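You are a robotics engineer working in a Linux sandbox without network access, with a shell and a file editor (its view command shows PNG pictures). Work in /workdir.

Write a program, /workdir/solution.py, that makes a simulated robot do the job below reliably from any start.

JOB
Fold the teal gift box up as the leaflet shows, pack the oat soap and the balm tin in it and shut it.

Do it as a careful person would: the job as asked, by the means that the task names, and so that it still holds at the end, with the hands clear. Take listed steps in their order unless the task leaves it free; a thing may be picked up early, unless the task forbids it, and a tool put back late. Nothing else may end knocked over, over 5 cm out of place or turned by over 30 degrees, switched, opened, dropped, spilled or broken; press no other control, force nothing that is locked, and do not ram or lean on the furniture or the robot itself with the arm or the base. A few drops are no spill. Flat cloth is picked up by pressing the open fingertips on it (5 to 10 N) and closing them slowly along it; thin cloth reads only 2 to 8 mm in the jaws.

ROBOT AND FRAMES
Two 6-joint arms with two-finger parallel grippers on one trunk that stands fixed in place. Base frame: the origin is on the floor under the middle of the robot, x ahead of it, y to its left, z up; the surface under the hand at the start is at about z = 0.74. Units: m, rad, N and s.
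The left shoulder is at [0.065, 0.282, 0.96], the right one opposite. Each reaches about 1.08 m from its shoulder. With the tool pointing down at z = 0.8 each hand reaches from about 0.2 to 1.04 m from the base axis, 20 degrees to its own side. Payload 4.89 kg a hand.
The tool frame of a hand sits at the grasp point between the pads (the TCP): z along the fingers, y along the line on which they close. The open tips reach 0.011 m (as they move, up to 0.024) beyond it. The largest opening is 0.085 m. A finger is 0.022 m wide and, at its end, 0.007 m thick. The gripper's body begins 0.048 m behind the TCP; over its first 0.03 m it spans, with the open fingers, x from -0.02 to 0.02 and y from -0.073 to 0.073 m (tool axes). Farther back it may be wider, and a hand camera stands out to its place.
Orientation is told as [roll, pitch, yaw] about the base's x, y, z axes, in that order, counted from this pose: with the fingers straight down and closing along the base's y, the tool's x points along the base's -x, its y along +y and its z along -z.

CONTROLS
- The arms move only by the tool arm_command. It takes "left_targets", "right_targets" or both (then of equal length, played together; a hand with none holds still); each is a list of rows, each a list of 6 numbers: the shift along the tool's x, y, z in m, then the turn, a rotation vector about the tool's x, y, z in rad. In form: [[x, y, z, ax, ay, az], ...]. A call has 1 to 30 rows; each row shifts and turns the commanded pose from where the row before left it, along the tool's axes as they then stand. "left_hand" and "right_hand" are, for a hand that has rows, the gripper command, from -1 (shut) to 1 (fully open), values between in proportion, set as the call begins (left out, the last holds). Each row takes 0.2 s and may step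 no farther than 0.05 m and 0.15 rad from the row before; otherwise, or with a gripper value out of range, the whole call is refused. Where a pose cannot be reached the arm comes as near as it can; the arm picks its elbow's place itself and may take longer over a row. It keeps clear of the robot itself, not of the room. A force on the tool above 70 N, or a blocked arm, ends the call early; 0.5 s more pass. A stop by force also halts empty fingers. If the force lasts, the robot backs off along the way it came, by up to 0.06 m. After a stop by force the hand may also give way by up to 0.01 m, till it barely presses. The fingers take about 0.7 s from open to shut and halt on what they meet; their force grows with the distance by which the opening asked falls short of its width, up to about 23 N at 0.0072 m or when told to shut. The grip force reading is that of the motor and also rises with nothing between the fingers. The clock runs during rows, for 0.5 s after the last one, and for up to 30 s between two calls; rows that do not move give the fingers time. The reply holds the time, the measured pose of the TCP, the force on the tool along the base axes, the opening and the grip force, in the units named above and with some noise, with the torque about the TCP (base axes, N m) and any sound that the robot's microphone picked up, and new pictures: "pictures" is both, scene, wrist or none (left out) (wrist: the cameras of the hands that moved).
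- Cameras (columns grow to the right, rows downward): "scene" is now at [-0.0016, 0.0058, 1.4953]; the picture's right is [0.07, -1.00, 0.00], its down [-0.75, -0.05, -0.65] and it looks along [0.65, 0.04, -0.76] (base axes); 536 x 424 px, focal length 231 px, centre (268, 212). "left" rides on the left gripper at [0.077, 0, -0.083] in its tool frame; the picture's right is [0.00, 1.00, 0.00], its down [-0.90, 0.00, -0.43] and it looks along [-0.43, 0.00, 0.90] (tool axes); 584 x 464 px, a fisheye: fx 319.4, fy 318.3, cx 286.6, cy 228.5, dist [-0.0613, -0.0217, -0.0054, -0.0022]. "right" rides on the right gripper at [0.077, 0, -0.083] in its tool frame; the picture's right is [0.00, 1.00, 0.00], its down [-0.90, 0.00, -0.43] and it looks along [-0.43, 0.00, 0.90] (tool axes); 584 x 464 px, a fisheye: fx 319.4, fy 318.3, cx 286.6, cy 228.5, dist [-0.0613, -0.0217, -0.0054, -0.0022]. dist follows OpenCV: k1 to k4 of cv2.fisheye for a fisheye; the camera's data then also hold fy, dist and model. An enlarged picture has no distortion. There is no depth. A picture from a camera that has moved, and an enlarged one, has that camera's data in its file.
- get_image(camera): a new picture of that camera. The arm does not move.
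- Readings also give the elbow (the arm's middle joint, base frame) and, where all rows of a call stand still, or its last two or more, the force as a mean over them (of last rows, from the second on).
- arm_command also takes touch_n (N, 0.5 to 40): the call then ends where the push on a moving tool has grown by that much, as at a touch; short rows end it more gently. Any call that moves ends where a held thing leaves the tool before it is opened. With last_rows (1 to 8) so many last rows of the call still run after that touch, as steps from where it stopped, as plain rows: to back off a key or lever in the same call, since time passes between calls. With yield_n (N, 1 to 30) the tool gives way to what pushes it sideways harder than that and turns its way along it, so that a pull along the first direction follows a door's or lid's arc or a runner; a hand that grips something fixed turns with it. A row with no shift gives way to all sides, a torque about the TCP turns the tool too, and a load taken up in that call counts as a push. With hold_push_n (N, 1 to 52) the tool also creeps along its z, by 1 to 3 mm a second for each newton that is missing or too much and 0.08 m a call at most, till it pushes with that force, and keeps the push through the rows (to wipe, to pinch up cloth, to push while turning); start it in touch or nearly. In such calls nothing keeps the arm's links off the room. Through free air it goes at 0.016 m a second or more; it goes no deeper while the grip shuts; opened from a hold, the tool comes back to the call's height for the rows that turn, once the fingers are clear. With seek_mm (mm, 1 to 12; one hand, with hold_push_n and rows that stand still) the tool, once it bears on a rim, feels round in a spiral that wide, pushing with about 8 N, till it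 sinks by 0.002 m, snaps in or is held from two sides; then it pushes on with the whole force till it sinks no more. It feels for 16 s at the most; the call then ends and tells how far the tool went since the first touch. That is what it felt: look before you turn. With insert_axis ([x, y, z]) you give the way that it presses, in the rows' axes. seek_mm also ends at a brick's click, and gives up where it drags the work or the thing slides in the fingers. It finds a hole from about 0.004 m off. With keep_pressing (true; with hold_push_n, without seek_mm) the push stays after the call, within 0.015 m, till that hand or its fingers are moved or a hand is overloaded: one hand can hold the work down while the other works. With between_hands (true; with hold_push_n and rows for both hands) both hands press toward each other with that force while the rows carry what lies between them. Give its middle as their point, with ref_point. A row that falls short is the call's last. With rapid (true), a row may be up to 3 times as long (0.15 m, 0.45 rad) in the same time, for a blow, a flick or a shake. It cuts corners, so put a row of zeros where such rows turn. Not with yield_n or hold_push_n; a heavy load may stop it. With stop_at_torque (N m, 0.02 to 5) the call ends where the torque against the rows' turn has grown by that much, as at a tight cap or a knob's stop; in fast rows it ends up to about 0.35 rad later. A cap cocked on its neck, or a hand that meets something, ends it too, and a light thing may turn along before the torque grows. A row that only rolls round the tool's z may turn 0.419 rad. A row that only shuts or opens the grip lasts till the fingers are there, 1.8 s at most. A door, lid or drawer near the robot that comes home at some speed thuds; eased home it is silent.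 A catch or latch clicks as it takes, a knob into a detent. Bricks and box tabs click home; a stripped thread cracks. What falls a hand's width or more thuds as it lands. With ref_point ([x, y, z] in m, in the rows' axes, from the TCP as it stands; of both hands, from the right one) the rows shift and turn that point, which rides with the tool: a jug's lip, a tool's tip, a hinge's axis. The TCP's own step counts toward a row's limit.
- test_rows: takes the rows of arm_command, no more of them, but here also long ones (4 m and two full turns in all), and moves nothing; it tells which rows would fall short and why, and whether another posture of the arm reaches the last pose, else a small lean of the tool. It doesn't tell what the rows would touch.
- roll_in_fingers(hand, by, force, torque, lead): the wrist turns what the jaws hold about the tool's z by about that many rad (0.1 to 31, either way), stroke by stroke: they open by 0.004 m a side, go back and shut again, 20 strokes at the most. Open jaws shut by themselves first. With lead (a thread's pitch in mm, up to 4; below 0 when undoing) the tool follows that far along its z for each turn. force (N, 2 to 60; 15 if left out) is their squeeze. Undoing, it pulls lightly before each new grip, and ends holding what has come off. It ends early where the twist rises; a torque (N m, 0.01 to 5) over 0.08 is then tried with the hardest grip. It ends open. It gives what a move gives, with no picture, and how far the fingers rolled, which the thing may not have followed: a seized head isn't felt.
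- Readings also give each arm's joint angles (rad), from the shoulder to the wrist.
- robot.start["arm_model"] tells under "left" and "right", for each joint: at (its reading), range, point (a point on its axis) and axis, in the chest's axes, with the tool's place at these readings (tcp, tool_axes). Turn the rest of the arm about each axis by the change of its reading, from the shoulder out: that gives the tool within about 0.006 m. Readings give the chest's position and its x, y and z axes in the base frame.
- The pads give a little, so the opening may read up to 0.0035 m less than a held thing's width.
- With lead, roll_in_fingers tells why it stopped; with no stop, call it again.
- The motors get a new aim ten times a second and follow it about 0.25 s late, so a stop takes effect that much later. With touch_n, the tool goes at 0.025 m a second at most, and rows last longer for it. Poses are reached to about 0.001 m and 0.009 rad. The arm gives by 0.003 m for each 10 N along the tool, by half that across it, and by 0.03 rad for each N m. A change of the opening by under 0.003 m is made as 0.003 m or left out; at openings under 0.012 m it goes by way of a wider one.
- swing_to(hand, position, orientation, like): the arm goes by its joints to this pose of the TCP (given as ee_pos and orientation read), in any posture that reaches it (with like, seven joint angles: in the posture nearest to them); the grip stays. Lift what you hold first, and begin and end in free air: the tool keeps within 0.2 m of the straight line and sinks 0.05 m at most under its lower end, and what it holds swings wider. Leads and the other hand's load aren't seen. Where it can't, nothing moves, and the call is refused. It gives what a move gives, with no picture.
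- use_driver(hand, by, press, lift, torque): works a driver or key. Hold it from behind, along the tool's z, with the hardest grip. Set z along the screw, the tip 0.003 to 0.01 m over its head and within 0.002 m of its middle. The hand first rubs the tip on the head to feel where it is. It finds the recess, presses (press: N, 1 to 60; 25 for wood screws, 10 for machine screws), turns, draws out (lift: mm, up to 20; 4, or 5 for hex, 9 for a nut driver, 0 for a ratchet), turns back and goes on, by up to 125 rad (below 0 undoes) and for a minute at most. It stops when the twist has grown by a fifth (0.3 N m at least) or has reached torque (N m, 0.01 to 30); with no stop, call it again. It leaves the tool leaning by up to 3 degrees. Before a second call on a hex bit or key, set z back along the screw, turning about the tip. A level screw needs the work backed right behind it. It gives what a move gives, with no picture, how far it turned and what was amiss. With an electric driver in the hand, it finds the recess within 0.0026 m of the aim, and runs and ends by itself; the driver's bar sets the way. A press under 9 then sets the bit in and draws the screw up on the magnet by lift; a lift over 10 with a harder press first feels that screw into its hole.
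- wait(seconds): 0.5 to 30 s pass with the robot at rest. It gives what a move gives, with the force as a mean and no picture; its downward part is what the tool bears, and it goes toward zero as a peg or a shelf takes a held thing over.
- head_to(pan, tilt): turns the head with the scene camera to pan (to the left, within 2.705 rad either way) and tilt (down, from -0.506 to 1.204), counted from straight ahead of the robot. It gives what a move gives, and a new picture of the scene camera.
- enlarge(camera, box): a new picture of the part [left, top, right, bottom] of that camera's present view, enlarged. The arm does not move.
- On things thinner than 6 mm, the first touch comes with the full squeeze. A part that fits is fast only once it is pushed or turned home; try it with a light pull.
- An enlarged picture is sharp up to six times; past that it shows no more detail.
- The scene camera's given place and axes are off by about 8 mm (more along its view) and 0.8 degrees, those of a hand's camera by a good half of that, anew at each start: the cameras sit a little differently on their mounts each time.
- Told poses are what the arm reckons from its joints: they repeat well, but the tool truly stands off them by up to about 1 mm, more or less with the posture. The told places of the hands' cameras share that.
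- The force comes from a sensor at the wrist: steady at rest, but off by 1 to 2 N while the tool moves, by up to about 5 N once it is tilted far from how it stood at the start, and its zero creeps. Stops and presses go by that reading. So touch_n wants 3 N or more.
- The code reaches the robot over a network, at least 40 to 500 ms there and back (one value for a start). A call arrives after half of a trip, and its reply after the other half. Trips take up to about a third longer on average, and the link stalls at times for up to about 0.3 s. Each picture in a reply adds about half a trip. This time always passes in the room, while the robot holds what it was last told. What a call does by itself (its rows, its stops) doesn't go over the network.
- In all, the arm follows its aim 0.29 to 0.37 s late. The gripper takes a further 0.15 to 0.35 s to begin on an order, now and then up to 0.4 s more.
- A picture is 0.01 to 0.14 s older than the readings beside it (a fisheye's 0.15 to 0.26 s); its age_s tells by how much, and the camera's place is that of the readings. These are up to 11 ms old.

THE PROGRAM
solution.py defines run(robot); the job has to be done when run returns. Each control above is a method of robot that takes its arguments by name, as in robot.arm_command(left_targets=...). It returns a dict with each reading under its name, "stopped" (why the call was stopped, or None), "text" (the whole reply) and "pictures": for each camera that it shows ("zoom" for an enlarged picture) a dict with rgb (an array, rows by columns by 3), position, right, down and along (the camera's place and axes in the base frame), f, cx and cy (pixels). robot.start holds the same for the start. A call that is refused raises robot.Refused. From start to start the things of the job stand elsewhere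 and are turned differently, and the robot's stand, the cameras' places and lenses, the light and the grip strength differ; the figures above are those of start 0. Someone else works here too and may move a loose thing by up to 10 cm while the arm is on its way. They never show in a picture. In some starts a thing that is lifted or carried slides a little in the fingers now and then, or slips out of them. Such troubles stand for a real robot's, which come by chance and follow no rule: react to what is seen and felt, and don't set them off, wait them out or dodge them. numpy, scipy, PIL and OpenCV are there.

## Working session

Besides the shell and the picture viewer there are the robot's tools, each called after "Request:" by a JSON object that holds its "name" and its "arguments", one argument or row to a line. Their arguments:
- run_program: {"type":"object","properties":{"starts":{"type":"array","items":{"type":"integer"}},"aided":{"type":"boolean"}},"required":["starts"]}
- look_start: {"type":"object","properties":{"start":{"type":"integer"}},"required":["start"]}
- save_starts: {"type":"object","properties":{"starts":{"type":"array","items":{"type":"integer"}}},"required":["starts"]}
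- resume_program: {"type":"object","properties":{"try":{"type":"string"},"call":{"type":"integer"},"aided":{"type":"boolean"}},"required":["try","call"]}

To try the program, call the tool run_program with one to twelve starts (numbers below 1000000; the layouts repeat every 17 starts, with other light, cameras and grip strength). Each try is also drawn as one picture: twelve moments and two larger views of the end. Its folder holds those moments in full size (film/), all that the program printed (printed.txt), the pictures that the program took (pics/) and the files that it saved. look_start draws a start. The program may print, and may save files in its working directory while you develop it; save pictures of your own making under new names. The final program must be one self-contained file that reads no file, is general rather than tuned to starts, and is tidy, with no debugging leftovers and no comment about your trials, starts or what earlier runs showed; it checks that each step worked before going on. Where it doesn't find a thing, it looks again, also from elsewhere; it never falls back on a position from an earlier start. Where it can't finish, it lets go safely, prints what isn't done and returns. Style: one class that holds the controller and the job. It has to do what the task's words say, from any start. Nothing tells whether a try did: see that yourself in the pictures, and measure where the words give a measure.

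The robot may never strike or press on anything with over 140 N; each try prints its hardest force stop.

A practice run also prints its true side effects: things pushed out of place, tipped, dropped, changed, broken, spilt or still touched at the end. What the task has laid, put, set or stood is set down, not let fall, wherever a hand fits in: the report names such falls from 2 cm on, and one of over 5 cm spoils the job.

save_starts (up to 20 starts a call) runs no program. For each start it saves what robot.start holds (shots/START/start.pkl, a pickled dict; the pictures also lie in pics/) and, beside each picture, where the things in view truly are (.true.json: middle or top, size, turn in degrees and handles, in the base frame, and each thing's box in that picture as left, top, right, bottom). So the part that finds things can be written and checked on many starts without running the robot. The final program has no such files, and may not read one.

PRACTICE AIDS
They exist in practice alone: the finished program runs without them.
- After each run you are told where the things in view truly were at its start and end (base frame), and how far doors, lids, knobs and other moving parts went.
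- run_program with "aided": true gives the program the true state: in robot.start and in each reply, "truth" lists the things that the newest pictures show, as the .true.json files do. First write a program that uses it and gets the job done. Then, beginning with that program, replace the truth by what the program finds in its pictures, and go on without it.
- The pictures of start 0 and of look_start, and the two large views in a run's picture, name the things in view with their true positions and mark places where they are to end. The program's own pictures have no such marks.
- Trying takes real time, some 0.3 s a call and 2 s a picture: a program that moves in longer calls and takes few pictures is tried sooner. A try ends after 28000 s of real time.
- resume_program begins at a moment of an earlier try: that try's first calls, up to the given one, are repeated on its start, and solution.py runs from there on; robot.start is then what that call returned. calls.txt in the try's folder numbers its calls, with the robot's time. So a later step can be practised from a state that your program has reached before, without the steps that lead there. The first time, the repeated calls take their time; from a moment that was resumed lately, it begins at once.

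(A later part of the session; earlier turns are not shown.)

Request:
{"name": "resume_program", "arguments": {
  "try": "034_start13",
  "call": 118,
  "aided": true
}}

```text
start 13: the program ran to its end; ended at 297 s after 25 calls; force stops 0; side effects: gift box is still touched; gift box front is still touched; picture: runs/035_start13/film.png
truly, at the start (base frame, m): teal gift box middle [0.625, -0.059, 0.741], turned -86.0 degrees; oat soap middle [0.769, 0.23, 0.749], turned -104.0 degrees; teal gift box inside top [0.629, -0.059, 0.743], turned -86.0 degrees; balm tin middle [0.658, -0.347, 0.749], turned -82.0 degrees; teal gift box left inner wall middle [0.61, 0.134, 0.741], turned to 0.0 degrees (shut 90.0, open 0.0); teal gift box right inner wall middle [0.64, -0.253, 0.741], turned to 0.0 degrees (shut 90.0, open 0.0); teal gift box left wall top middle [0.612, 0.1, 0.741], turned to 0.0 degrees (shut 90.0, open 0.0); teal gift box right wall top middle [0.637, -0.219, 0.741], turned to 0.0 degrees (shut 90.0, open 0.0); teal gift box left outer wall middle [0.615, 0.065, 0.741], turned to -0.0 degrees (shut 90.0, open 0.0); teal gift box left back ear middle [0.7, 0.061, 0.741], turned to 0.0 degrees (shut 90.0, open 0.0); teal gift box right outer wall middle [0.634, -0.184, 0.741], turned to -0.0 degrees (shut 90.0, open 0.0); teal gift box right front ear middle [0.55, -0.179, 0.741], turned to -0.0 degrees (shut 90.0, open 0.0); teal gift box left front ear middle [0.532, 0.048, 0.741], turned to -0.0 degrees (shut 90.0, open 0.0); teal gift box right back ear middle [0.717, -0.166, 0.741], turned to 0.0 degrees (shut 90.0, open 0.0); teal gift box left lid wing middle [0.786, 0.059, 0.741], turned to 0.0 degrees (shut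 90.0, open 0.0); teal gift box right lid wing middle [0.802, -0.151, 0.741], turned to 0.0 degrees (shut 90.0, open 0.0)
truly, at the end (base frame, m): teal gift box middle [0.569, -0.003, 0.742], turned -93.0 degrees; teal gift box inside top [0.573, -0.003, 0.743], turned -93.0 degrees; balm tin middle [0.658, -0.347, 0.749], turned -82.0 degrees; teal gift box front wall middle [0.514, 0.0, 0.773], turned to 87.8 degrees (shut 90.0, open 0.0); teal gift box left front ear middle [0.518, 0.114, 0.771], turned to -6.1 degrees (shut 90.0, open 0.0); teal gift box left outer wall middle [0.576, 0.122, 0.742], turned to 0.7 degrees (shut 90.0, open 0.0); teal gift box right lid wing middle [0.62, -0.111, 0.857], turned to 0.1 degrees (shut 90.0, open 0.0); teal gift box back wall middle [0.625, -0.006, 0.773], turned to 87.1 degrees (shut 90.0, open 0.0); teal gift box left wall top middle [0.578, 0.157, 0.742], turned to 0.5 degrees (shut 90.0, open 0.0); teal gift box left back ear middle [0.635, 0.107, 0.771], turned to -9.8 degrees (shut 90.0, open 0.0); teal gift box right front ear middle [0.533, -0.092, 0.772], turned to 86.8 degrees (shut 90.0, open 0.0); teal gift box lid middle [0.626, -0.006, 0.857], turned to 3.4 degrees (shut 90.0, open 0.0); teal gift box left lid wing middle [0.632, 0.099, 0.857], turned to 0.0 degrees (shut 90.0, open 0.0); teal gift box left inner wall middle [0.58, 0.191, 0.743], turned to 0.3 degrees (shut 90.0, open 0.0); teal gift box right wall top middle [0.562, -0.137, 0.792], turned to 43.3 degrees (shut 90.0, open 0.0); teal gift box right inner wall middle [0.564, -0.11, 0.811], turned to 58.1 degrees (shut 90.0, open 0.0)
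truly, parts that move: teal gift box left inner wall turns from 90 (shut) to 0 (open) degrees: 0 at the start, 0 to 0.3 on the way, 0.3 at the end; teal gift box right inner wall turns from 90 (shut) to 0 (open) degrees: 0 at the start, 0 to 110.8 on the way, 58.1 at the end; teal gift box left wall top turns from 90 (shut) to 0 (open) degrees: 0 at the start, -0.2 to 0.5 on the way, 0.5 at the end; teal gift box right wall top turns from 90 (shut) to 0 (open) degrees: 0 at the start, 0 to 76.5 on the way, 43.3 at the end; teal gift box left outer wall turns from 90 (shut) to 0 (open) degrees: -0 at the start, -0 to 4.7 on the way, 0.7 at the end; teal gift box left back ear turns from 90 (shut) to 0 (open) degrees: 0 at the start, -23.3 to 0 on the way, -9.8 at the end; teal gift box right outer wall turns from 90 (shut) to 0 (open) degrees: -0 at the start, -0 to 90.4 on the way, 48.5 at the end; teal gift box right front ear turns from 90 (shut) to 0 (open) degrees: -0 at the start, -6.1 to 146.3 on the way, 86.8 at the end
{'stopped': None, 'clock': 260.1, 'head pan, tilt': [-0.204, 0.654], 'pictures': {}}
['clock: 260.1', 'head pan, tilt: [-0.204, 0.654]']
[5] up: R(90,-3,104) F(-1,0,1) w30   BW=82 FW=88 LBE=-10 LFE=-6 lid=3 RBE=85 RFE=87 RIW=61 ROW=57 RWT=44 |(1,0,1) y-93 t0
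[8] z66: R(90,9,92) F(-0,-3,7) w0   BW=82 FW=88 LBE=-10 LFE=-6 lid=3 RBE=85 RFE=87 RIW=69 ROW=49 RWT=49 |(1,0,1) y-93 t0
[10] z63: R(89,9,92) F(-1,-4,13) w0   BW=82 FW=88 LBE=-10 LFE=-6 lid=3 RBE=86 RFE=87 RIW=69 ROW=49 RWT=49 |(1,0,1) y-93 t0
[12] z60: R(89,9,92) F(-1,-5,20) w0   BW=83 FW=88 LBE=-10 LFE=-6 lid=3 RBE=87 RFE=87 RIW=70 ROW=50 RWT=48 |(1,0,1) y-93 t0
[15] rel: R(90,9,114) F(-1,-0,0) w0   BW=85 FW=88 LBE=-10 LFE=-6 RBE=85 RFE=87 RIW=58 ROW=49 RWT=43 |(1,0,2) y-93 t0
[17] behind: R(76,108,123) F(-1,1,1) w0   BW=85 FW=88 LBE=-10 LFE=-6 RBE=85 RFE=87 RIW=58 RWT=43 |(1,0,2) y-93 t0
[19] y75: R(77,79,123) F(0,2,2) w0   BW=92 FW=88 LBE=-10 LFE=-6 lid=4 RBE=88 RIW=58 ROW=49 RWT=43 |(1,0,2) y-93 t0
[21] y65: R(77,69,123) F(-1,2,2) w0   BW=90 FW=89 LBE=-10 LFE=-6 lid=10 RBE=86 RIW=59 ROW=49 RWT=43 |(1,0,2) y-93 t1
[23] y58: R(77,62,124) F(0,4,4) w0   BW=90 FW=90 LBE=-10 LFE=-6 lid=13 RBE=86 RIW=59 ROW=48 RWT=43 |(1,0,4) y-93 t2
[25] rel: R(206,114,144) F(-1,0,0) w0   BW=87 FW=88 LBE=-10 LFE=-6 lid=3 RFE=87 RIW=58 RWT=43 |(1,0,2) y-93 t0
```

```bash
cd /workdir; ls; ls dev | head -100
```

```text
dev
pics
runs
shots
solution.py
start0
e1.py
e10.py
e11.py
e12.py
e13.py
e14.py
e15.py
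e16.py
e17.py
e18.py
e19.py
e2.py
e20.py
e3.py
e4.py
e5.py
e6.py
e7.py
e8.py
e9.py
geo.py
job.py
job_old.py
lib.py
m1.py
m2.py
mk.sh
o2.py
o3.py
o4.py
opt.py
sh.py
t1.py
vis.py
```

```bash
cd /workdir/dev; cat lib.py; cat job.py
```

```text
import numpy as np, cv2
from scipy.spatial.transform import Rotation as Rot
np.set_printoptions(precision=1, suppress=True, linewidth=200)
DOWN = np.diag([-1.0, 1.0, -1.0])
def rz(d): return Rot.from_euler('z', d, degrees=True).as_matrix()
def ry(d): return Rot.from_euler('y', d, degrees=True).as_matrix()
def rx(d): return Rot.from_euler('x', d, degrees=True).as_matrix()
def V(*a): return np.array(a, float)

def f(v,n=1): return '('+','.join(f'{x:.{n}f}' for x in v)+')'
class Dev:
    """positions in mm; box frame: X right, Y toward lid, Z up from the table"""
    def __init__(s, robot):
        s.robot = robot; s.r = robot.start; s.n = 0; s.truth = {}; s.last = []
        s.note(robot.start)
        s.cmd = {h: s.meas(h) for h in ('left', 'right')}
        s.O = V(0, 0, 740); s.B = np.eye(3); s.zero = {'left': 0, 'right': 0}
    def note(s, r):
        if 'left_ee_pos' in r: s.r = r
        if 'scene' in (r.get('pictures') or {}): s.scene = r['pictures']['scene']
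        if r.get('truth'):
            s.seen = [t['name'] for t in r['truth']]
            for t in r['truth']: s.truth[t['name']] = t
        return r
    def call(s, name, **k):
        s.n += 1
        return s.note(getattr(s.robot, name)(**k))
    def meas(s, h):
        return np.array(s.r[h + '_ee_pos']) * 1000, Rot.from_euler('xyz', s.r[h + '_orientation']).as_matrix() @ DOWN
    def force(s, h): return s.B.T @ (np.array(s.r.get(h + '_mean force', s.r[h + '_contact_force'])) - s.zero[h])
    def tare(s):
        s.call('wait', seconds=0.6)
        s.zero = {h: np.array(s.r.get(h + '_mean force', s.r[h + '_contact_force'])) for h in s.cmd}
    def frame_truth(s):
        b = s.truth['teal gift box']
        s.O = V(b['centre'][0] * 1000, b['centre'][1] * 1000, 740); s.B = rz(b['yaw'])
        l, r = (f'teal gift box {k} inner wall' for k in ('left', 'right'))
        if l in s.seen and r in s.seen and abs(s.truth[l]['now']) + abs(s.truth[r]['now']) < 2:
            v = np.array(s.truth[r]['pivot']) - s.truth[l]['pivot']; s.B = rz(np.degrees(np.arctan2(v[1], v[0])))
    def W(s, p, R): return s.O + s.B @ np.array(p, float), s.B @ R
    def loc(s, h):
        p, R = s.meas(h); return s.B.T @ (p - s.O)
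    def angles(s):
        ab = lambda n: ''.join(w[0] for w in n[14:].split()).upper() if len(n[14:].split()) > 1 else n[14:]
        b = s.truth['teal gift box']
        return ' '.join(f"{ab(n)}={s.truth[n]['now']:.0f}" for n in sorted(s.seen) if 'now' in s.truth[n] and abs(s.truth[n]['now'])>2.5) + f" |{f(s.B.T @ (np.array(b['centre'])*1000 - s.O),0)} y{b['yaw']:.0f} t{b['tilt']}"
    def log(s, tag, ang=False):
        print(f"[{s.n}] {tag}: "+' '.join(f"{h[0].upper()}{f(s.loc(h),0)} F{f(s.force(h),0)} w{s.r[h+'_grip_width']*1000:.0f}" for h in s.last), (s.r.get('stopped') or '')[:46], [l for l in s.r['text'].split('\n') if 'sound' in l or 'hear' in l or 'micro' in l] or '', s.angles() if ang else '')
    def go(s, left=None, right=None, step=40, turn=0.13, grip={}, **k):
        """left/right: lists of world poses (p, R)"""
        paths = {h: p for h, p in (('left', left), ('right', right)) if p is not None}
        paths = {h: ([p] if isinstance(p, tuple) else list(p)) for h, p in paths.items()}
        n = max(len(p) for p in paths.values())
        for p in paths.values(): p += [p[-1]] * (n - len(p))
        s.last = list(paths); cur = dict(s.cmd); seq = {h: [] for h in paths}
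        for i in range(n):
            m = 1
            for h in paths:
                p, R = paths[h][i]
                m = max(m, int(np.ceil(np.linalg.norm(p - cur[h][0]) / step - 1e-6)), int(np.ceil(Rot.from_matrix(cur[h][1].T @ R).magnitude() / turn - 1e-6)))
            for h in paths:
                p, R = paths[h][i]; p0, R0 = cur[h]; w = Rot.from_matrix(R0.T @ R).as_rotvec()
                seq[h] += [(p0 + (p - p0) * j / m, R0 @ Rot.from_rotvec(w * j / m).as_matrix()) for j in range(1, m + 1)]
                cur[h] = (p, R)
        N = len(next(iter(seq.values())))
        pics = k.pop('pictures', None)
        for a in range(0, N, 30):
            args = dict(k)
            for h in paths:
                rows = []; p0, R0 = s.cmd[h]
                for p, R in seq[h][a:a + 30]:
                    rows.append([*(R0.T @ (p - p0) / 1000).tolist(), *Rot.from_matrix(R0.T @ R).as_rotvec().tolist()]); p0, R0 = p, R
                args[h + '_targets'] = rows; s.cmd[h] = (p0, R0)
                if h in grip: args[h + '_hand'] = float(np.clip(grip[h] / 42.5 - 1, -1, 1))
            if pics and a + 30 >= N: args['pictures'] = pics
            r = s.call('arm_command', **args)
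            off = max(np.linalg.norm(s.meas(h)[0] - s.cmd[h][0]) for h in paths)
            if off > 14 and not r['stopped']: print('OFF', round(off), [l for l in r['text'].split('\n') if ':' not in l[:22] or 'row' in l][:3])
            if r['stopped'] or off > 14:
                for h in paths: s.cmd[h] = s.meas(h)
                break
        return r
    def zoom(s, p=(0, 30, 40), half=50):
        c = s.scene
        d = (s.O + s.B @ np.array(p, float)) / 1000 - c['position']
        u = c['cx'] + c['f'] * d @ c['right'] / (d @ c['along']); v = c['cy'] + c['f'] * d @ c['down'] / (d @ c['along'])
        return s.call('enlarge', camera='scene', box=[int(u - half), int(v - half * .79), int(u + half), int(v + half * .79)])
    def tip(s, p, R, ext=24):
        return s.W(np.array(p, float) - R[:, 2] * ext, R)
    def see(s, tag='', **k):
        s.call('get_image', camera='scene'); s.log(tag, True)
T0 = rz(90) @ DOWN
def pad(p, R, side, w=85):
    """TCP position that puts the inner tip edge of the finger on tool side (+1/-1 along y) at p"""
    return np.array(p, float) - R @ V(0, side * w / 2, ext(w))
def ext(w):
    return -32.7 + np.sqrt(57 ** 2 - (w / 2 - 5.5) ** 2)
def cs(a): return np.cos(np.radians(a)), np.sin(np.radians(a))
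import sys
class Tee:
    def __init__(s): s.f = open('log.txt', 'w')
    def write(s, t): s.f.write(t); s.f.flush()
    def flush(s): pass
def quiet(): sys.stdout = Tee()
def tool(cam, lean=0, toward=0):
    c, s = cs(toward)
    return Rot.from_rotvec(V(-s, c, 0) * np.radians(lean)).as_matrix() @ rz(cam - 180) @ DOWN
def mirror_pose(pose):
    p, R = pose; return p * V(-1, 1, 1), np.diag([-1., 1, 1]) @ R @ np.diag([1., -1, 1])
def at_tip(p, R, w=0): return np.array(p, float) - R[:, 2] * ext(w), R
def at_pad(p, R, w, out, depth=0):
    """pad face of the finger lying toward `out`, `depth` behind its tip, at p"""
    side = np.sign(R[:, 1] @ out)
    return np.array(p, float) - R @ V(0, side * w / 2, ext(w) - depth), R
def swing(hinge, out, r, a, lift=0):
    c, s = cs(a); return np.array(hinge, float) + out * (r * c + lift * s) + V(0, 0, r * s - lift * c)

X, Y, Z = np.eye(3)
def hand(s): return 'right' if s > 0 else 'left'
class Job(Dev):
    """poses are written for the right hand; s=-1 mirrors them for the left"""
    def mv(d, s, poses, w=None, **k):
        poses = [poses] if isinstance(poses, tuple) else poses
        h = hand(s)
        return d.go(**{h: [d.W(*(p if s > 0 else mirror_pose(p))) for p in poses]}, grip={} if w is None else {h: w}, **k)
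    def here(d, s):
        p, R = d.cmd[hand(s)]; pose = d.B.T @ (p - d.O), d.B.T @ R
        return pose if s > 0 else mirror_pose(pose)
    def F(d, s): return d.force(hand(s)) * V(s, 1, 1)
    def up(d, s, dz, **k):
        p, R = d.here(s); return d.mv(s, (p + Z * dz, R), **k)
    def back(d, s, dist, **k):
        p, R = d.here(s); return d.mv(s, (p - R[:, 2] * dist, R), **k)
    def hold(d, s, x, y, R, high=110, depth=8):
        drop = 11 * abs(R[2, 0]) * .5 + 7 * abs(R[2, 1])
        d.mv(s, [at_tip((x, y, high), R)], w=0)
        d.mv(s, [at_tip((x, y, 12 + drop), R)], step=30)
        d.mv(s, [at_tip((x, y, 3 + drop - depth), R)], step=4)
    def pry(d, s, edge, n, hinge, out, cam, force, amax, da, high=60, w=60, lean=6, follow=0, grow=0):
        """edge: point on the edge, n: its normal"""
        edge = V(*edge, 0); n = V(*n, 0); hinge = V(*hinge, 1.5); ax = np.cross(V(*out, 0), Z)
        R = tool(cam, lean, np.degrees(np.arctan2(n[1], n[0]))); P = lambda g, z: at_pad(edge + n * g + Z * z, R, w, n)
        d.mv(s, P(9, high), w=w)
        d.mv(s, [P(9, 10), P(9, 4), P(9, 2)]); d.tare(); z = 2
        while z > -4 and d.F(s)[2] < 2.5:
            z -= 1; d.mv(s, [P(9, z)] * 3)
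        z += d.F(s)[2] / 4.5 + .3
        d.mv(s, [P(7, z)] * 3); F0 = d.F(s) @ n; g = 1; F = 0
        while F < 1.5 and g > -8:
            g -= 2; d.mv(s, [P(g, z)] * 3); F = d.F(s) @ n - F0
        g -= max(0, force - F) / 1.4
        p0 = edge + n * g + Z * z
        Q = lambda a: Rot.from_rotvec(ax * np.radians(a)).as_matrix()
        arc = [at_pad(hinge + Q(a) @ (p0 - n * grow * a / amax - hinge), Q(a * follow) @ R, w, n) for a in np.arange(0, amax + .1, da)]
        d.mv(s, arc[:1] + arc, step=49, turn=.149); d.look(f'pried z={z:.1f} g={g:.1f} F={F:.1f}')
        p, Rl = arc[-1]
        d.mv(s, [(p + n * 14, Rl), P(14, p[2])]); d.look('rel')
    def look(d, tag=''):
        d.zoom(); d.log(tag, True)
    def dwell(d, t=10): d.call('wait', seconds=t)
def fw_path(w=45):
    H = V(65, -54, 1.5)
    P = lambda p, l: at_pad(p, tool(0, l, -90), w, -Y)
    return [P((65, -128, 25), 30), P((65, -124, 4.5), 30), P((65, -111, 4.5), 30)] + [P(swing(H, -Y, r, a, 1.5), l) for a, r, l in ((15, 55, 30), (30, 52, 30), (45, 50, 30), (60, 48, 30), (75, 47, 30), (90, 46, 30), (105, 46, 30), (120, 46, 30), (130, 46, 30), (142, 46, 30), (151, 46, 30))]
def bw_path(angs, w=45, x=97):
    H = V(x, 54, 1.5)
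    return [at_pad(swing(H, Y, 145, a, 1.5), ry(15) @ tool(0, l, 90), w, Y) for a, l in angs]

def do_fw(d):
    d.hold(-1, 0, 28, tool(0, 20, 30), depth=10)
    d.pry(1, (25, -115.5), (0, -1), (25, -54), (0, -1), 0, 8, 36, 9)
    d.mv(1, fw_path(), w=45, step=20); d.dwell(); d.look('fw')
    d.mv(1, fw_path()[-2:4:-1]); d.up(1, 70); d.look('fw rel')
    d.up(-1, 100); d.frame_truth()
def do_bw(d):
    d.hold(-1, 20, -12, tool(-90, 10, 0), depth=10)
    d.mv(1, at_tip((120, 0, 150), tool(0)))
    n = V(.327, .945)
    d.pry(1, (100, 208.8), n, (100, 54), (0, 1), -19, 5, 36, 6)
    p = bw_path([(3, 20)])[0]
    d.mv(1, [(p[0] + Y * 25 + Z * 30, p[1]), (p[0] + Y * 25, p[1]), p] + bw_path([(a, 20) for a in range(10, 81, 10)]), w=45, step=25); d.dwell(5); d.look('bw80')
    d.mv(1, bw_path([(a, 20) for a in range(70, 29, -10)])); d.look('bw rel')
    d.up(-1, 110); d.frame_truth(); d.hold(-1, 185, 0, tool(-90, 15, 0))
    path = bw_path([(40, 20), (50, 20), (60, 20), (70, 20), (80, 20), (90, 18), (100, 15), (110, 10), (120, 5), (130, 0), (140, 0), (149, 0)])
    d.mv(1, path, step=25); d.dwell(); d.look('bw136')
    d.mv(1, path[-2:2:-1]); p, R = d.here(1); d.mv(1, (p + X * 90 + Z * 30, R)); d.look('bw rel')
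def ear_path(k, emax=156):   # k=-1 front, +1 back
    out = []
    for e in (-22, 0, 25, 50, 75, 100, 120, 137, emax):
        c, n = cs(e); r = 35
        if k > 0:
            toward = np.interp(e, [0, 75, 150], [10, -25, -60]); R = tool(toward - np.interp(e, [0, 150], [0, 30]), np.interp(e, [0, 75, 150], [45, 35, 20]), toward)
        else:
            R = tool(-90, 12, -20)
        nrm = V(n, k * c, 0); z = 19
        off = 1.5 + 11 * abs(nrm @ R[:, 0]) * .8 + 13 * abs(nrm @ R[:, 1])
        out.append(at_tip(V(90 + r * c, k * (54 + 2 - r * n), z) + nrm * off, R))
    return out
def side_path():
    H0 = V(93.3, -3, 1.5); H1 = V(90, -3, 64.5); T = lambda l: tool(-90, l, 0)
    def upper(p, l, w):
        R = T(l); return at_pad(V(*p) + R[:, 1] * np.sign(R[0, 1]) * 7, R, w, -X)
    A = [upper((240, -3, 25), 35, 0), upper((236, -3, 9.5), 35, 0), upper((216, -3, 9.5), 35, 0)]
    A += [upper(swing(H0, X, r, a, 1.5), l, 0) for a, r, l in ((12, 118, 38), (25, 114, 42), (40, 110, 46), (55, 108, 50), (65, 108, 50))]
    B = [upper(swing(H0, X, r, a, 1.5), 50, 50) for a, r in ((65, 108), (78, 96), (90, 86))]
    B += [upper((74, -3, 86), 48, 50), upper((56, -3, 86), 44, 50)]
    B += [at_pad((95.3, -3, z), T(l), 50, X) for z, l in ((48, 38), (47, 30), (46, 20), (43, 12), (38, 5), (32, 2))]
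    return A, B
HOLD = tool(-50, 8, -30)
def do_ears(d, s):
    for k in (1, -1):
        path = ear_path(k); p, R = path[0]
        d.mv(s, [(p + X * 90 + Z * 90, R), (p + X * 45 + Z * 20, R) if k > 0 else (p + Z * 60, R)], w=0)
        d.mv(s, path, step=20); d.dwell(8); d.look(f'ear{k}')
        d.mv(s, path[-2:2:-1]); d.back(s, 70); d.look('rel')
TS = lambda l: tool(-90, l, 0)
def upper(x, z, l, w=0):
    R = TS(l); return at_pad(V(x, -3, z) + R[:, 1] * np.sign(R[0, 1]) * 7, R, w, -X)
def polar(r, a, l, w=0):
    p = swing((93.3, 0, 1.5), X, r, a, 1.5); return upper(p[0], p[2], l, w)
def side_raise(d, s):
    d.mv(s, [upper(242, 65, 35)] * 3, w=0)
    d.mv(s, [upper(240, 25, 35), upper(236, 10, 35), upper(212, 10, 35)] + [polar(r, a, l) for a, r, l in ((15, 116, 38), (30, 114, 42), (45, 113, 45), (60, 113, 45), (75, 113, 45), (90, 113, 45), (103, 113, 45))], step=20); d.dwell(4); d.look('A')
    d.mv(s, [polar(113, a, 50) for a in (85, 65, 45)] + [polar(100, 25, 55)]); d.look('rel')
def side_crease(d, s):
    d.mv(s, [polar(52, a, l) for a, l in ((30, 55), (45, 55), (60, 50), (75, 40), (89, 30))], step=15); d.look('OW')
    d.mv(s, [upper(94.5, 66, 30), upper(93, 78, 25), upper(86, 79, 15), upper(79, 75, 0)], step=8); d.look('knee')
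    for z in (71, 67, 63, 60):
        d.mv(s, [upper(79, z, 0)] * 2); d.look(f'z{z}')
    d.dwell(5)
    d.mv(s, [upper(80, 76, 0), upper(100, 90, 10), upper(140, 90, 30), upper(190, 70, 50)]); d.look('rel')
def side_roll(d, s):
    low = lambda x, z, l, w=50: at_pad((x, -3, z), TS(l), w, X)
    d.mv(s, [low(200, 35, 55)] * 3, w=50)
    d.mv(s, [low(150, 32, 55), low(125, 42, 52), low(108, 48, 48), low(95.3, 50, 44)], step=15); d.look('B0')
    d.mv(s, [low(95.3, z, l) for z, l in ((48, 38), (47, 30), (46, 20))], step=15); d.look('B1')
    d.mv(s, [low(95.3, z, l) for z, l in ((43, 12), (38, 5), (32, 2))], step=15); d.look('B2')
    for w in (36, 22, 0):
        d.mv(s, [at_pad((95.3, -3, 30), tool(-90), max(w, 10), X)] * 4, w=w); d.look(f'w{w}')
    d.mv(s, [d.here(s)] * 4, w=40); d.look('open')
    d.up(s, 80); d.look('up')

def do_side(d, s):
    d.pry(s, (208, -47.7), (0, -1), (93.3, 0), (1, 0), 0, 4, 36, 7.2, high=100, w=70, follow=.6, grow=2)
    d.mv(s, [at_tip((230, -60, 100), TS(10))]); d.mv(s, [upper(242, 65, 35)] * 3, w=0)
    d.mv(s, [upper(240, 25, 35), upper(236, 10, 35), upper(212, 10, 35)] + [polar(r, a, l) for a, r, l in ((15, 116, 38), (30, 114, 42), (45, 113, 46), (60, 112, 50))], step=20); d.look('A')
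    d.mv(s, [polar(112, 60, 50, 50)] * 3 + [polar(110, a, 50, 50) for a in (75, 90)], w=50, step=15); d.look('B0')
    arm = lambda t: swing((91.8, 0, 64.5), X, 45, 90 + t, 1.5)
    d.mv(s, [upper(*arm(t)[::2], 50, 50) for t in (15, 30)], step=15); d.look('B1')
    low = lambda x, z, l, w=50: at_pad((x, -3, z), TS(l), w, X)
    d.mv(s, [low(95.3, z, l) for z, l in ((56, 46), (54, 38), (51, 30))], step=15); d.look('B2')
    d.mv(s, [low(95.3, z, l) for z, l in ((48, 20), (43, 12))], step=15); d.look('B3')
    d.mv(s, [low(95.3, z, l) for z, l in ((38, 5), (32, 2))], step=15); d.look('B4')
    for w in (36, 22, 0):
        d.mv(s, [at_pad((95.3, -3, 30), tool(-90), max(w, 10), X)] * 4, w=w); d.look(f'w{w}')
    d.mv(s, [d.here(s)] * 4, w=40)
    d.up(s, 80); d.look('up')
def find_edge(d):
    pts = []
    for h, y in (('left', 200), ('right', -200)):
        R = DOWN; P = lambda x, z: at_tip((x, y, 740 + z), R)
        d.go(**{h: [P(380, 120), P(380, 30)]}, grip={h: 0})
        d.go(**{h: P(380, -10)}, touch_n=4); d.log('down')
        d.go(**{h: P(700, -10)}, touch_n=4); d.log('edge')
        p = d.meas(h)[0]; pts.append(p[:2] + (11, 0))
        d.go(**{h: [P(p[0] - 10, -10), P(p[0] - 10, 120)]})
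    print('edge', pts); return pts
def drag(d, O, yaw, press=3.5):
    piv = V(0, 50, 0); B1 = rz(yaw); c0 = d.O + d.B @ piv; c1 = V(*O, 740) + B1 @ piv
    th = np.degrees(Rot.from_matrix(B1 @ d.B.T).as_rotvec()[2])
    def P(s, t, z):
        Q = rz(th * (t - .5)); return at_tip(c0 + (c1 - c0) * t + Q @ V(0, -85 * s, z), Q @ DOWN)
    both = lambda l: dict(left=[P(-1, *a) for a in l], right=[P(1, *a) for a in l])
    d.go(**both([(0, 80)]), grip={'left': 0, 'right': 0}); d.go(**both([(0, 10)])); d.go(**both([(0, 3 - press)]), step=5); d.log('pressed')
    n = int(max(np.linalg.norm(c1 - c0) / 15, abs(th) / 5)) + 1
    d.go(**both([(t, 3 - press) for t in np.arange(1, n + 1) / n])); d.log('dragged')
    d.go(**both([(1, 8), (1, 100)])); d.O, d.B = V(*O, 740), B1; d.see('drag'); d.frame_truth()
def do_bw1(d):
    R = tool(-90, 10, 0)
    d.mv(-1, [at_tip((35, -103, 60), R), at_tip((35, -103, 10), R)], w=0)
    d.mv(1, [at_tip((150, 200, 100), tool(0))], w=45)
    p = bw_path([(1.5, 20)])[0]
    d.mv(1, [(p[0] + Y * 35 + Z * 30, p[1]), (p[0] + Y * 35, p[1])])
    d.mv(-1, at_tip((35, -103, -9), R), step=5); d.look('tipped')
    d.mv(1, p); d.mv(-1, [at_tip((35, -103, 10), R)], step=5); d.up(-1, 30); d.look('let')
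    d.hold(-1, 20, -8, tool(-90, 10, 0), high=40, depth=9)
    d.mv(1, bw_path([(a, 20) for a in range(10, 81, 10)]), step=25); d.dwell(5); d.look('bw80')
    d.mv(1, bw_path([(a, 20) for a in range(70, 19, -10)])); p, R = d.here(1); d.mv(1, [(p + X * 70, R), (p + X * 70 + Z * 100, R)]); d.look('bw rel')
    d.up(-1, 40); d.frame_truth()

FLAP_HOLD = tool(0, 10, 0)
def hold_flap(d):
    P = lambda z: at_tip((185, 0, z), FLAP_HOLD, 60)
    d.mv(-1, [P(110)], w=60); d.mv(-1, [P(14)], step=30); d.mv(-1, [P(-4)], step=4)
def do_bw2(d, peak=174):
    hold_flap(d)
    path = bw_path([(25, 20), (40, 20), (50, 20), (60, 20), (70, 20), (80, 20), (90, 18), (100, 15), (110, 10), (120, 5), (130, 0), (140, 0), (150, 0), (162, 0), (peak, 0)])
    p, R = path[0]; d.mv(1, [(p + X * 70 + Z * 100, R), (p + X * 70, R)], w=45)
    d.mv(1, path, step=25); d.look('bw2'); d.dwell()
    d.mv(1, path[-2:4:-1]); p, R = d.here(1); d.mv(1, (p + X * 90 + Z * 30, R)); d.look('bw rel')
    d.up(-1, 130); d.frame_truth()
def fw_pose(x, a, r, l): return at_pad(swing((x, -54, 1.5), -Y, r, a, 1.5), tool(0, l, -90), 14, Y)
FW_HOLD = tool(-90, 17, -60)
def do_fw1(d):
    d.hold(-1, 40, 0, FW_HOLD, high=130, depth=9)
    P = lambda p, l: at_pad(p, tool(0, l, -90), 14, Y)
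    d.mv(1, [P((170, -100, 150), 20), P((100, -135, 120), 40), P((65, -135, -18), 40)], w=0)
    path = [P((65, -102, -18), 40)] + [fw_pose(65, *a) for a in ((0, 48, 40), (20, 48, 40), (40, 48, 38), (60, 47, 35), (80, 46, 30), (102, 46, 30))]
    d.mv(1, path, step=20); d.dwell(3); d.look('fw1')
    d.mv(1, path[-2:2:-1]); d.up(-1, 100); d.look('fw rel'); d.frame_truth()
def do_fw2(d, peak=165):
    hold_flap(d)
    path = [fw_pose(0, *a) for a in ((35, 48, 38), (60, 47, 35), (80, 46, 30), (100, 46, 30), (120, 46, 30), (140, 46, 30), (156, 46, 30), (peak, 46, 30))]
    d.mv(1, path, step=20); d.look('fw2'); d.dwell()
    d.mv(1, path[-2:0:-1]); d.up(1, 90); d.look('fw rel')
    d.up(-1, 110); d.frame_truth()
GRIP = tool(0, 15, 0)
def grip_pose(z=0, x=45): return at_tip((x, -54, 6.5 + z), GRIP, 3)
def grip_fw(d, s):
    d.mv(s, [grip_pose(85)], w=45); d.mv(s, [grip_pose(0)], step=20); d.mv(s, [grip_pose(0)] * 5, w=0)
def press_fw(d, s): d.mv(s, [grip_pose(-5)], step=3)
def free_fw(d, s):
    d.mv(s, [grip_pose(0)]); d.mv(s, [grip_pose(0)] * 4, w=30); d.mv(s, [grip_pose(90), grip_pose(120, 170)])
def carry(d, s, dy):
    d.mv(s, [grip_pose(6)], step=5); d.O = d.O + d.B @ Y * dy; d.mv(s, [grip_pose(6), grip_pose(0)], step=10)
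def tilt_up(d, s):
    """the hand opposite to side s tips the box so that the flap of side s stands off the table"""
    p, R = grip_pose(0, wall=86); c = V(93, 0, 0); Q = ry(6)
    d.mv(-s, [(c + Q @ (p - c) + Z * 3, Q @ R)], step=4)
def side_roll(d, s):
    d.mv(s, [upper(250, 110, 40), upper(250, 12, 40)], w=0); tilt_up(d, s); d.look('tilt')
    d.mv(s, [upper(210, 12, 40)], step=15); d.mv(-s, [grip_pose(0, wall=88), grip_pose(-6, wall=88)], step=3); d.look('under')
    d.mv(s, [polar(r, a, l) for a, r, l in ((15, 116, 40), (30, 114, 42), (45, 113, 46), (60, 112, 50))], step=25); d.look('A')
    d.mv(s, [polar(112, 60, 50, 50)] * 3 + [polar(110, a, 50, 50) for a in (75, 90)], w=50, step=15); d.look('B0')
    arm = lambda t: swing((91.8, 0, 64.5), X, 45, 90 + t, 1.5)
    d.mv(s, [upper(*arm(t)[::2], 50, 50) for t in (15, 30)], step=15); d.look('B1')
    low = lambda x, z, l, w=50: at_pad((x, -3, z), TS(l), w, X)
    d.mv(s, [low(95.3, z, l) for z, l in ((56, 46), (54, 38), (51, 30))], step=15); d.look('B2')
    d.mv(s, [low(95.3, z, l) for z, l in ((48, 20), (43, 12))], step=15); d.look('B3')
    d.mv(s, [low(95.3, z, l) for z, l in ((38, 5), (32, 2))], step=15); d.look('B4')
    for w in (36, 22, 0):
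        d.mv(s, [at_pad((95.3, -3, 30), tool(-90), max(w, 10), X)] * 4, w=w); d.look(f'w{w}')
    d.mv(s, [d.here(s)] * 4, w=40)
    d.up(s, 80); d.look('up')
def do_ears(d, s):
    for k in (1, -1):
        path = ear_path(k, 144 if k > 0 else 140); p, R = path[0]
        d.mv(s, [(p + X * 90 + Z * 90, R), (p + X * 45 + Z * 20, R) if k > 0 else (p + Z * 60, R)], w=0)
        d.mv(s, path, step=20); d.look(f'ear{k}'); d.dwell(10)
        d.mv(s, path[-2:2:-1]); d.back(s, 70); d.look('rel')
TIP = np.array([(a * x, b * y, z) for x, y, z in ((11, 7, 0), (7.5, 13, -7)) for a in (1, -1) for b in (1, -1)], float)
def touch(p, R, n, low=None):
    """shut fingertip resting on the plane through p with normal n, its foremost corner at p; low: height of its lowest corner"""
    C = TIP @ R.T; w = np.exp(-(C @ n - (C @ n).min()) / 1.5); c = w @ C / w.sum()
    q = np.array(p, float) - c; q += n * (-(q - p) @ n - (C @ n).min())
    if low is not None: q[2] = low - C[:, 2].min()
    return at_tip(q, R)
def ear_path(k, emax=146, wall=84):
    out = []; c0, s0 = cs(wall)
    for e in (-25, 0, 20, 40, 60, 80, 100, 116, 132, emax):
        c, n = cs(e); r = 38
        if k > 0:
            toward = np.interp(e, [0, 90, 145], [40, -30, -75]); R = tool(toward, np.interp(e, [30, 90, 145], [46, 34, 26]), toward)
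            z = np.interp(e, [0, 100, 146], [9, 11, 8])
        else: R = tool(-20, 8, 0); z = 33
        nrm = V(n, k * c, 0)
        out.append(touch(V(90 + r * c, k * (54 + z * c0 - r * n), z) + nrm * 1.5, R, nrm, z))
    return out
def do_ears(d, s):
    for k in (1, -1):
        path = ear_path(k); p, R = path[0]
        d.mv(s, [(p + X * 90 + Z * 90, R), (p + X * 45 + Z * 20, R) if k > 0 else (p + Z * 60, R)], w=0)
        d.mv(s, path[:4], step=20); d.look('40'); d.mv(s, path[4:7], step=20); d.look('100'); d.mv(s, path[7:], step=20); d.look(f'ear{k}'); d.dwell(10)
        d.mv(s, path[-2:3:-1]); d.back(s, 70); d.look('rel')
def grip_pose(z=0, x=45, wall=90):
    Q = rx(90 - wall); return at_tip(V(x, -54, 1.5 + z) + Q @ V(0, 0, 4), Q @ GRIP, 3)
def grip_fw(d, s, wall=85):
    d.mv(s, [grip_pose(85)], w=45); d.mv(s, [grip_pose(0, wall=wall)], step=20); d.mv(s, [grip_pose(0, wall=wall)] * 5, w=0)
def press_fw(d, s, wall=85): d.mv(s, [grip_pose(-6, wall=wall)], step=3)
def carry(d, s, dy):
    d.mv(s, [grip_pose(6, wall=85)], step=5); d.O = d.O + d.B @ Y * dy; d.mv(s, [grip_pose(6, wall=85), grip_pose(0, wall=85)], step=10)
def bw3_path(peak=157):
    out = []
    for a in (62, 74, 86, 100, 115, 130, 142, peak):
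        c, n = cs(a); lean = np.interp(a, [75, 150], [58, 12]); R = tool(np.interp(a, [70, 150], [62, 0]), lean, 62)
        out.append(touch(swing((10, 54, 1.5), Y, 50, a, 1.5), R, V(0, n, -c)))
    return out
def do_bw3(d, peak=157):
    hold_flap(d); path = bw3_path(peak); p, R = path[0]
    d.mv(1, [(p + V(170, 50, 120), R), (p + V(60, 50, 50), R)], w=0)
    d.mv(1, path, step=20); d.look('bw3'); d.dwell(); d.look('dwelt')
    d.mv(1, path[-2::-1]); d.mv(1, [(p + V(60, 50, 50), R), (p + V(200, 50, 120), R)]); d.look('bw rel')
    d.up(-1, 130); d.frame_truth()
```

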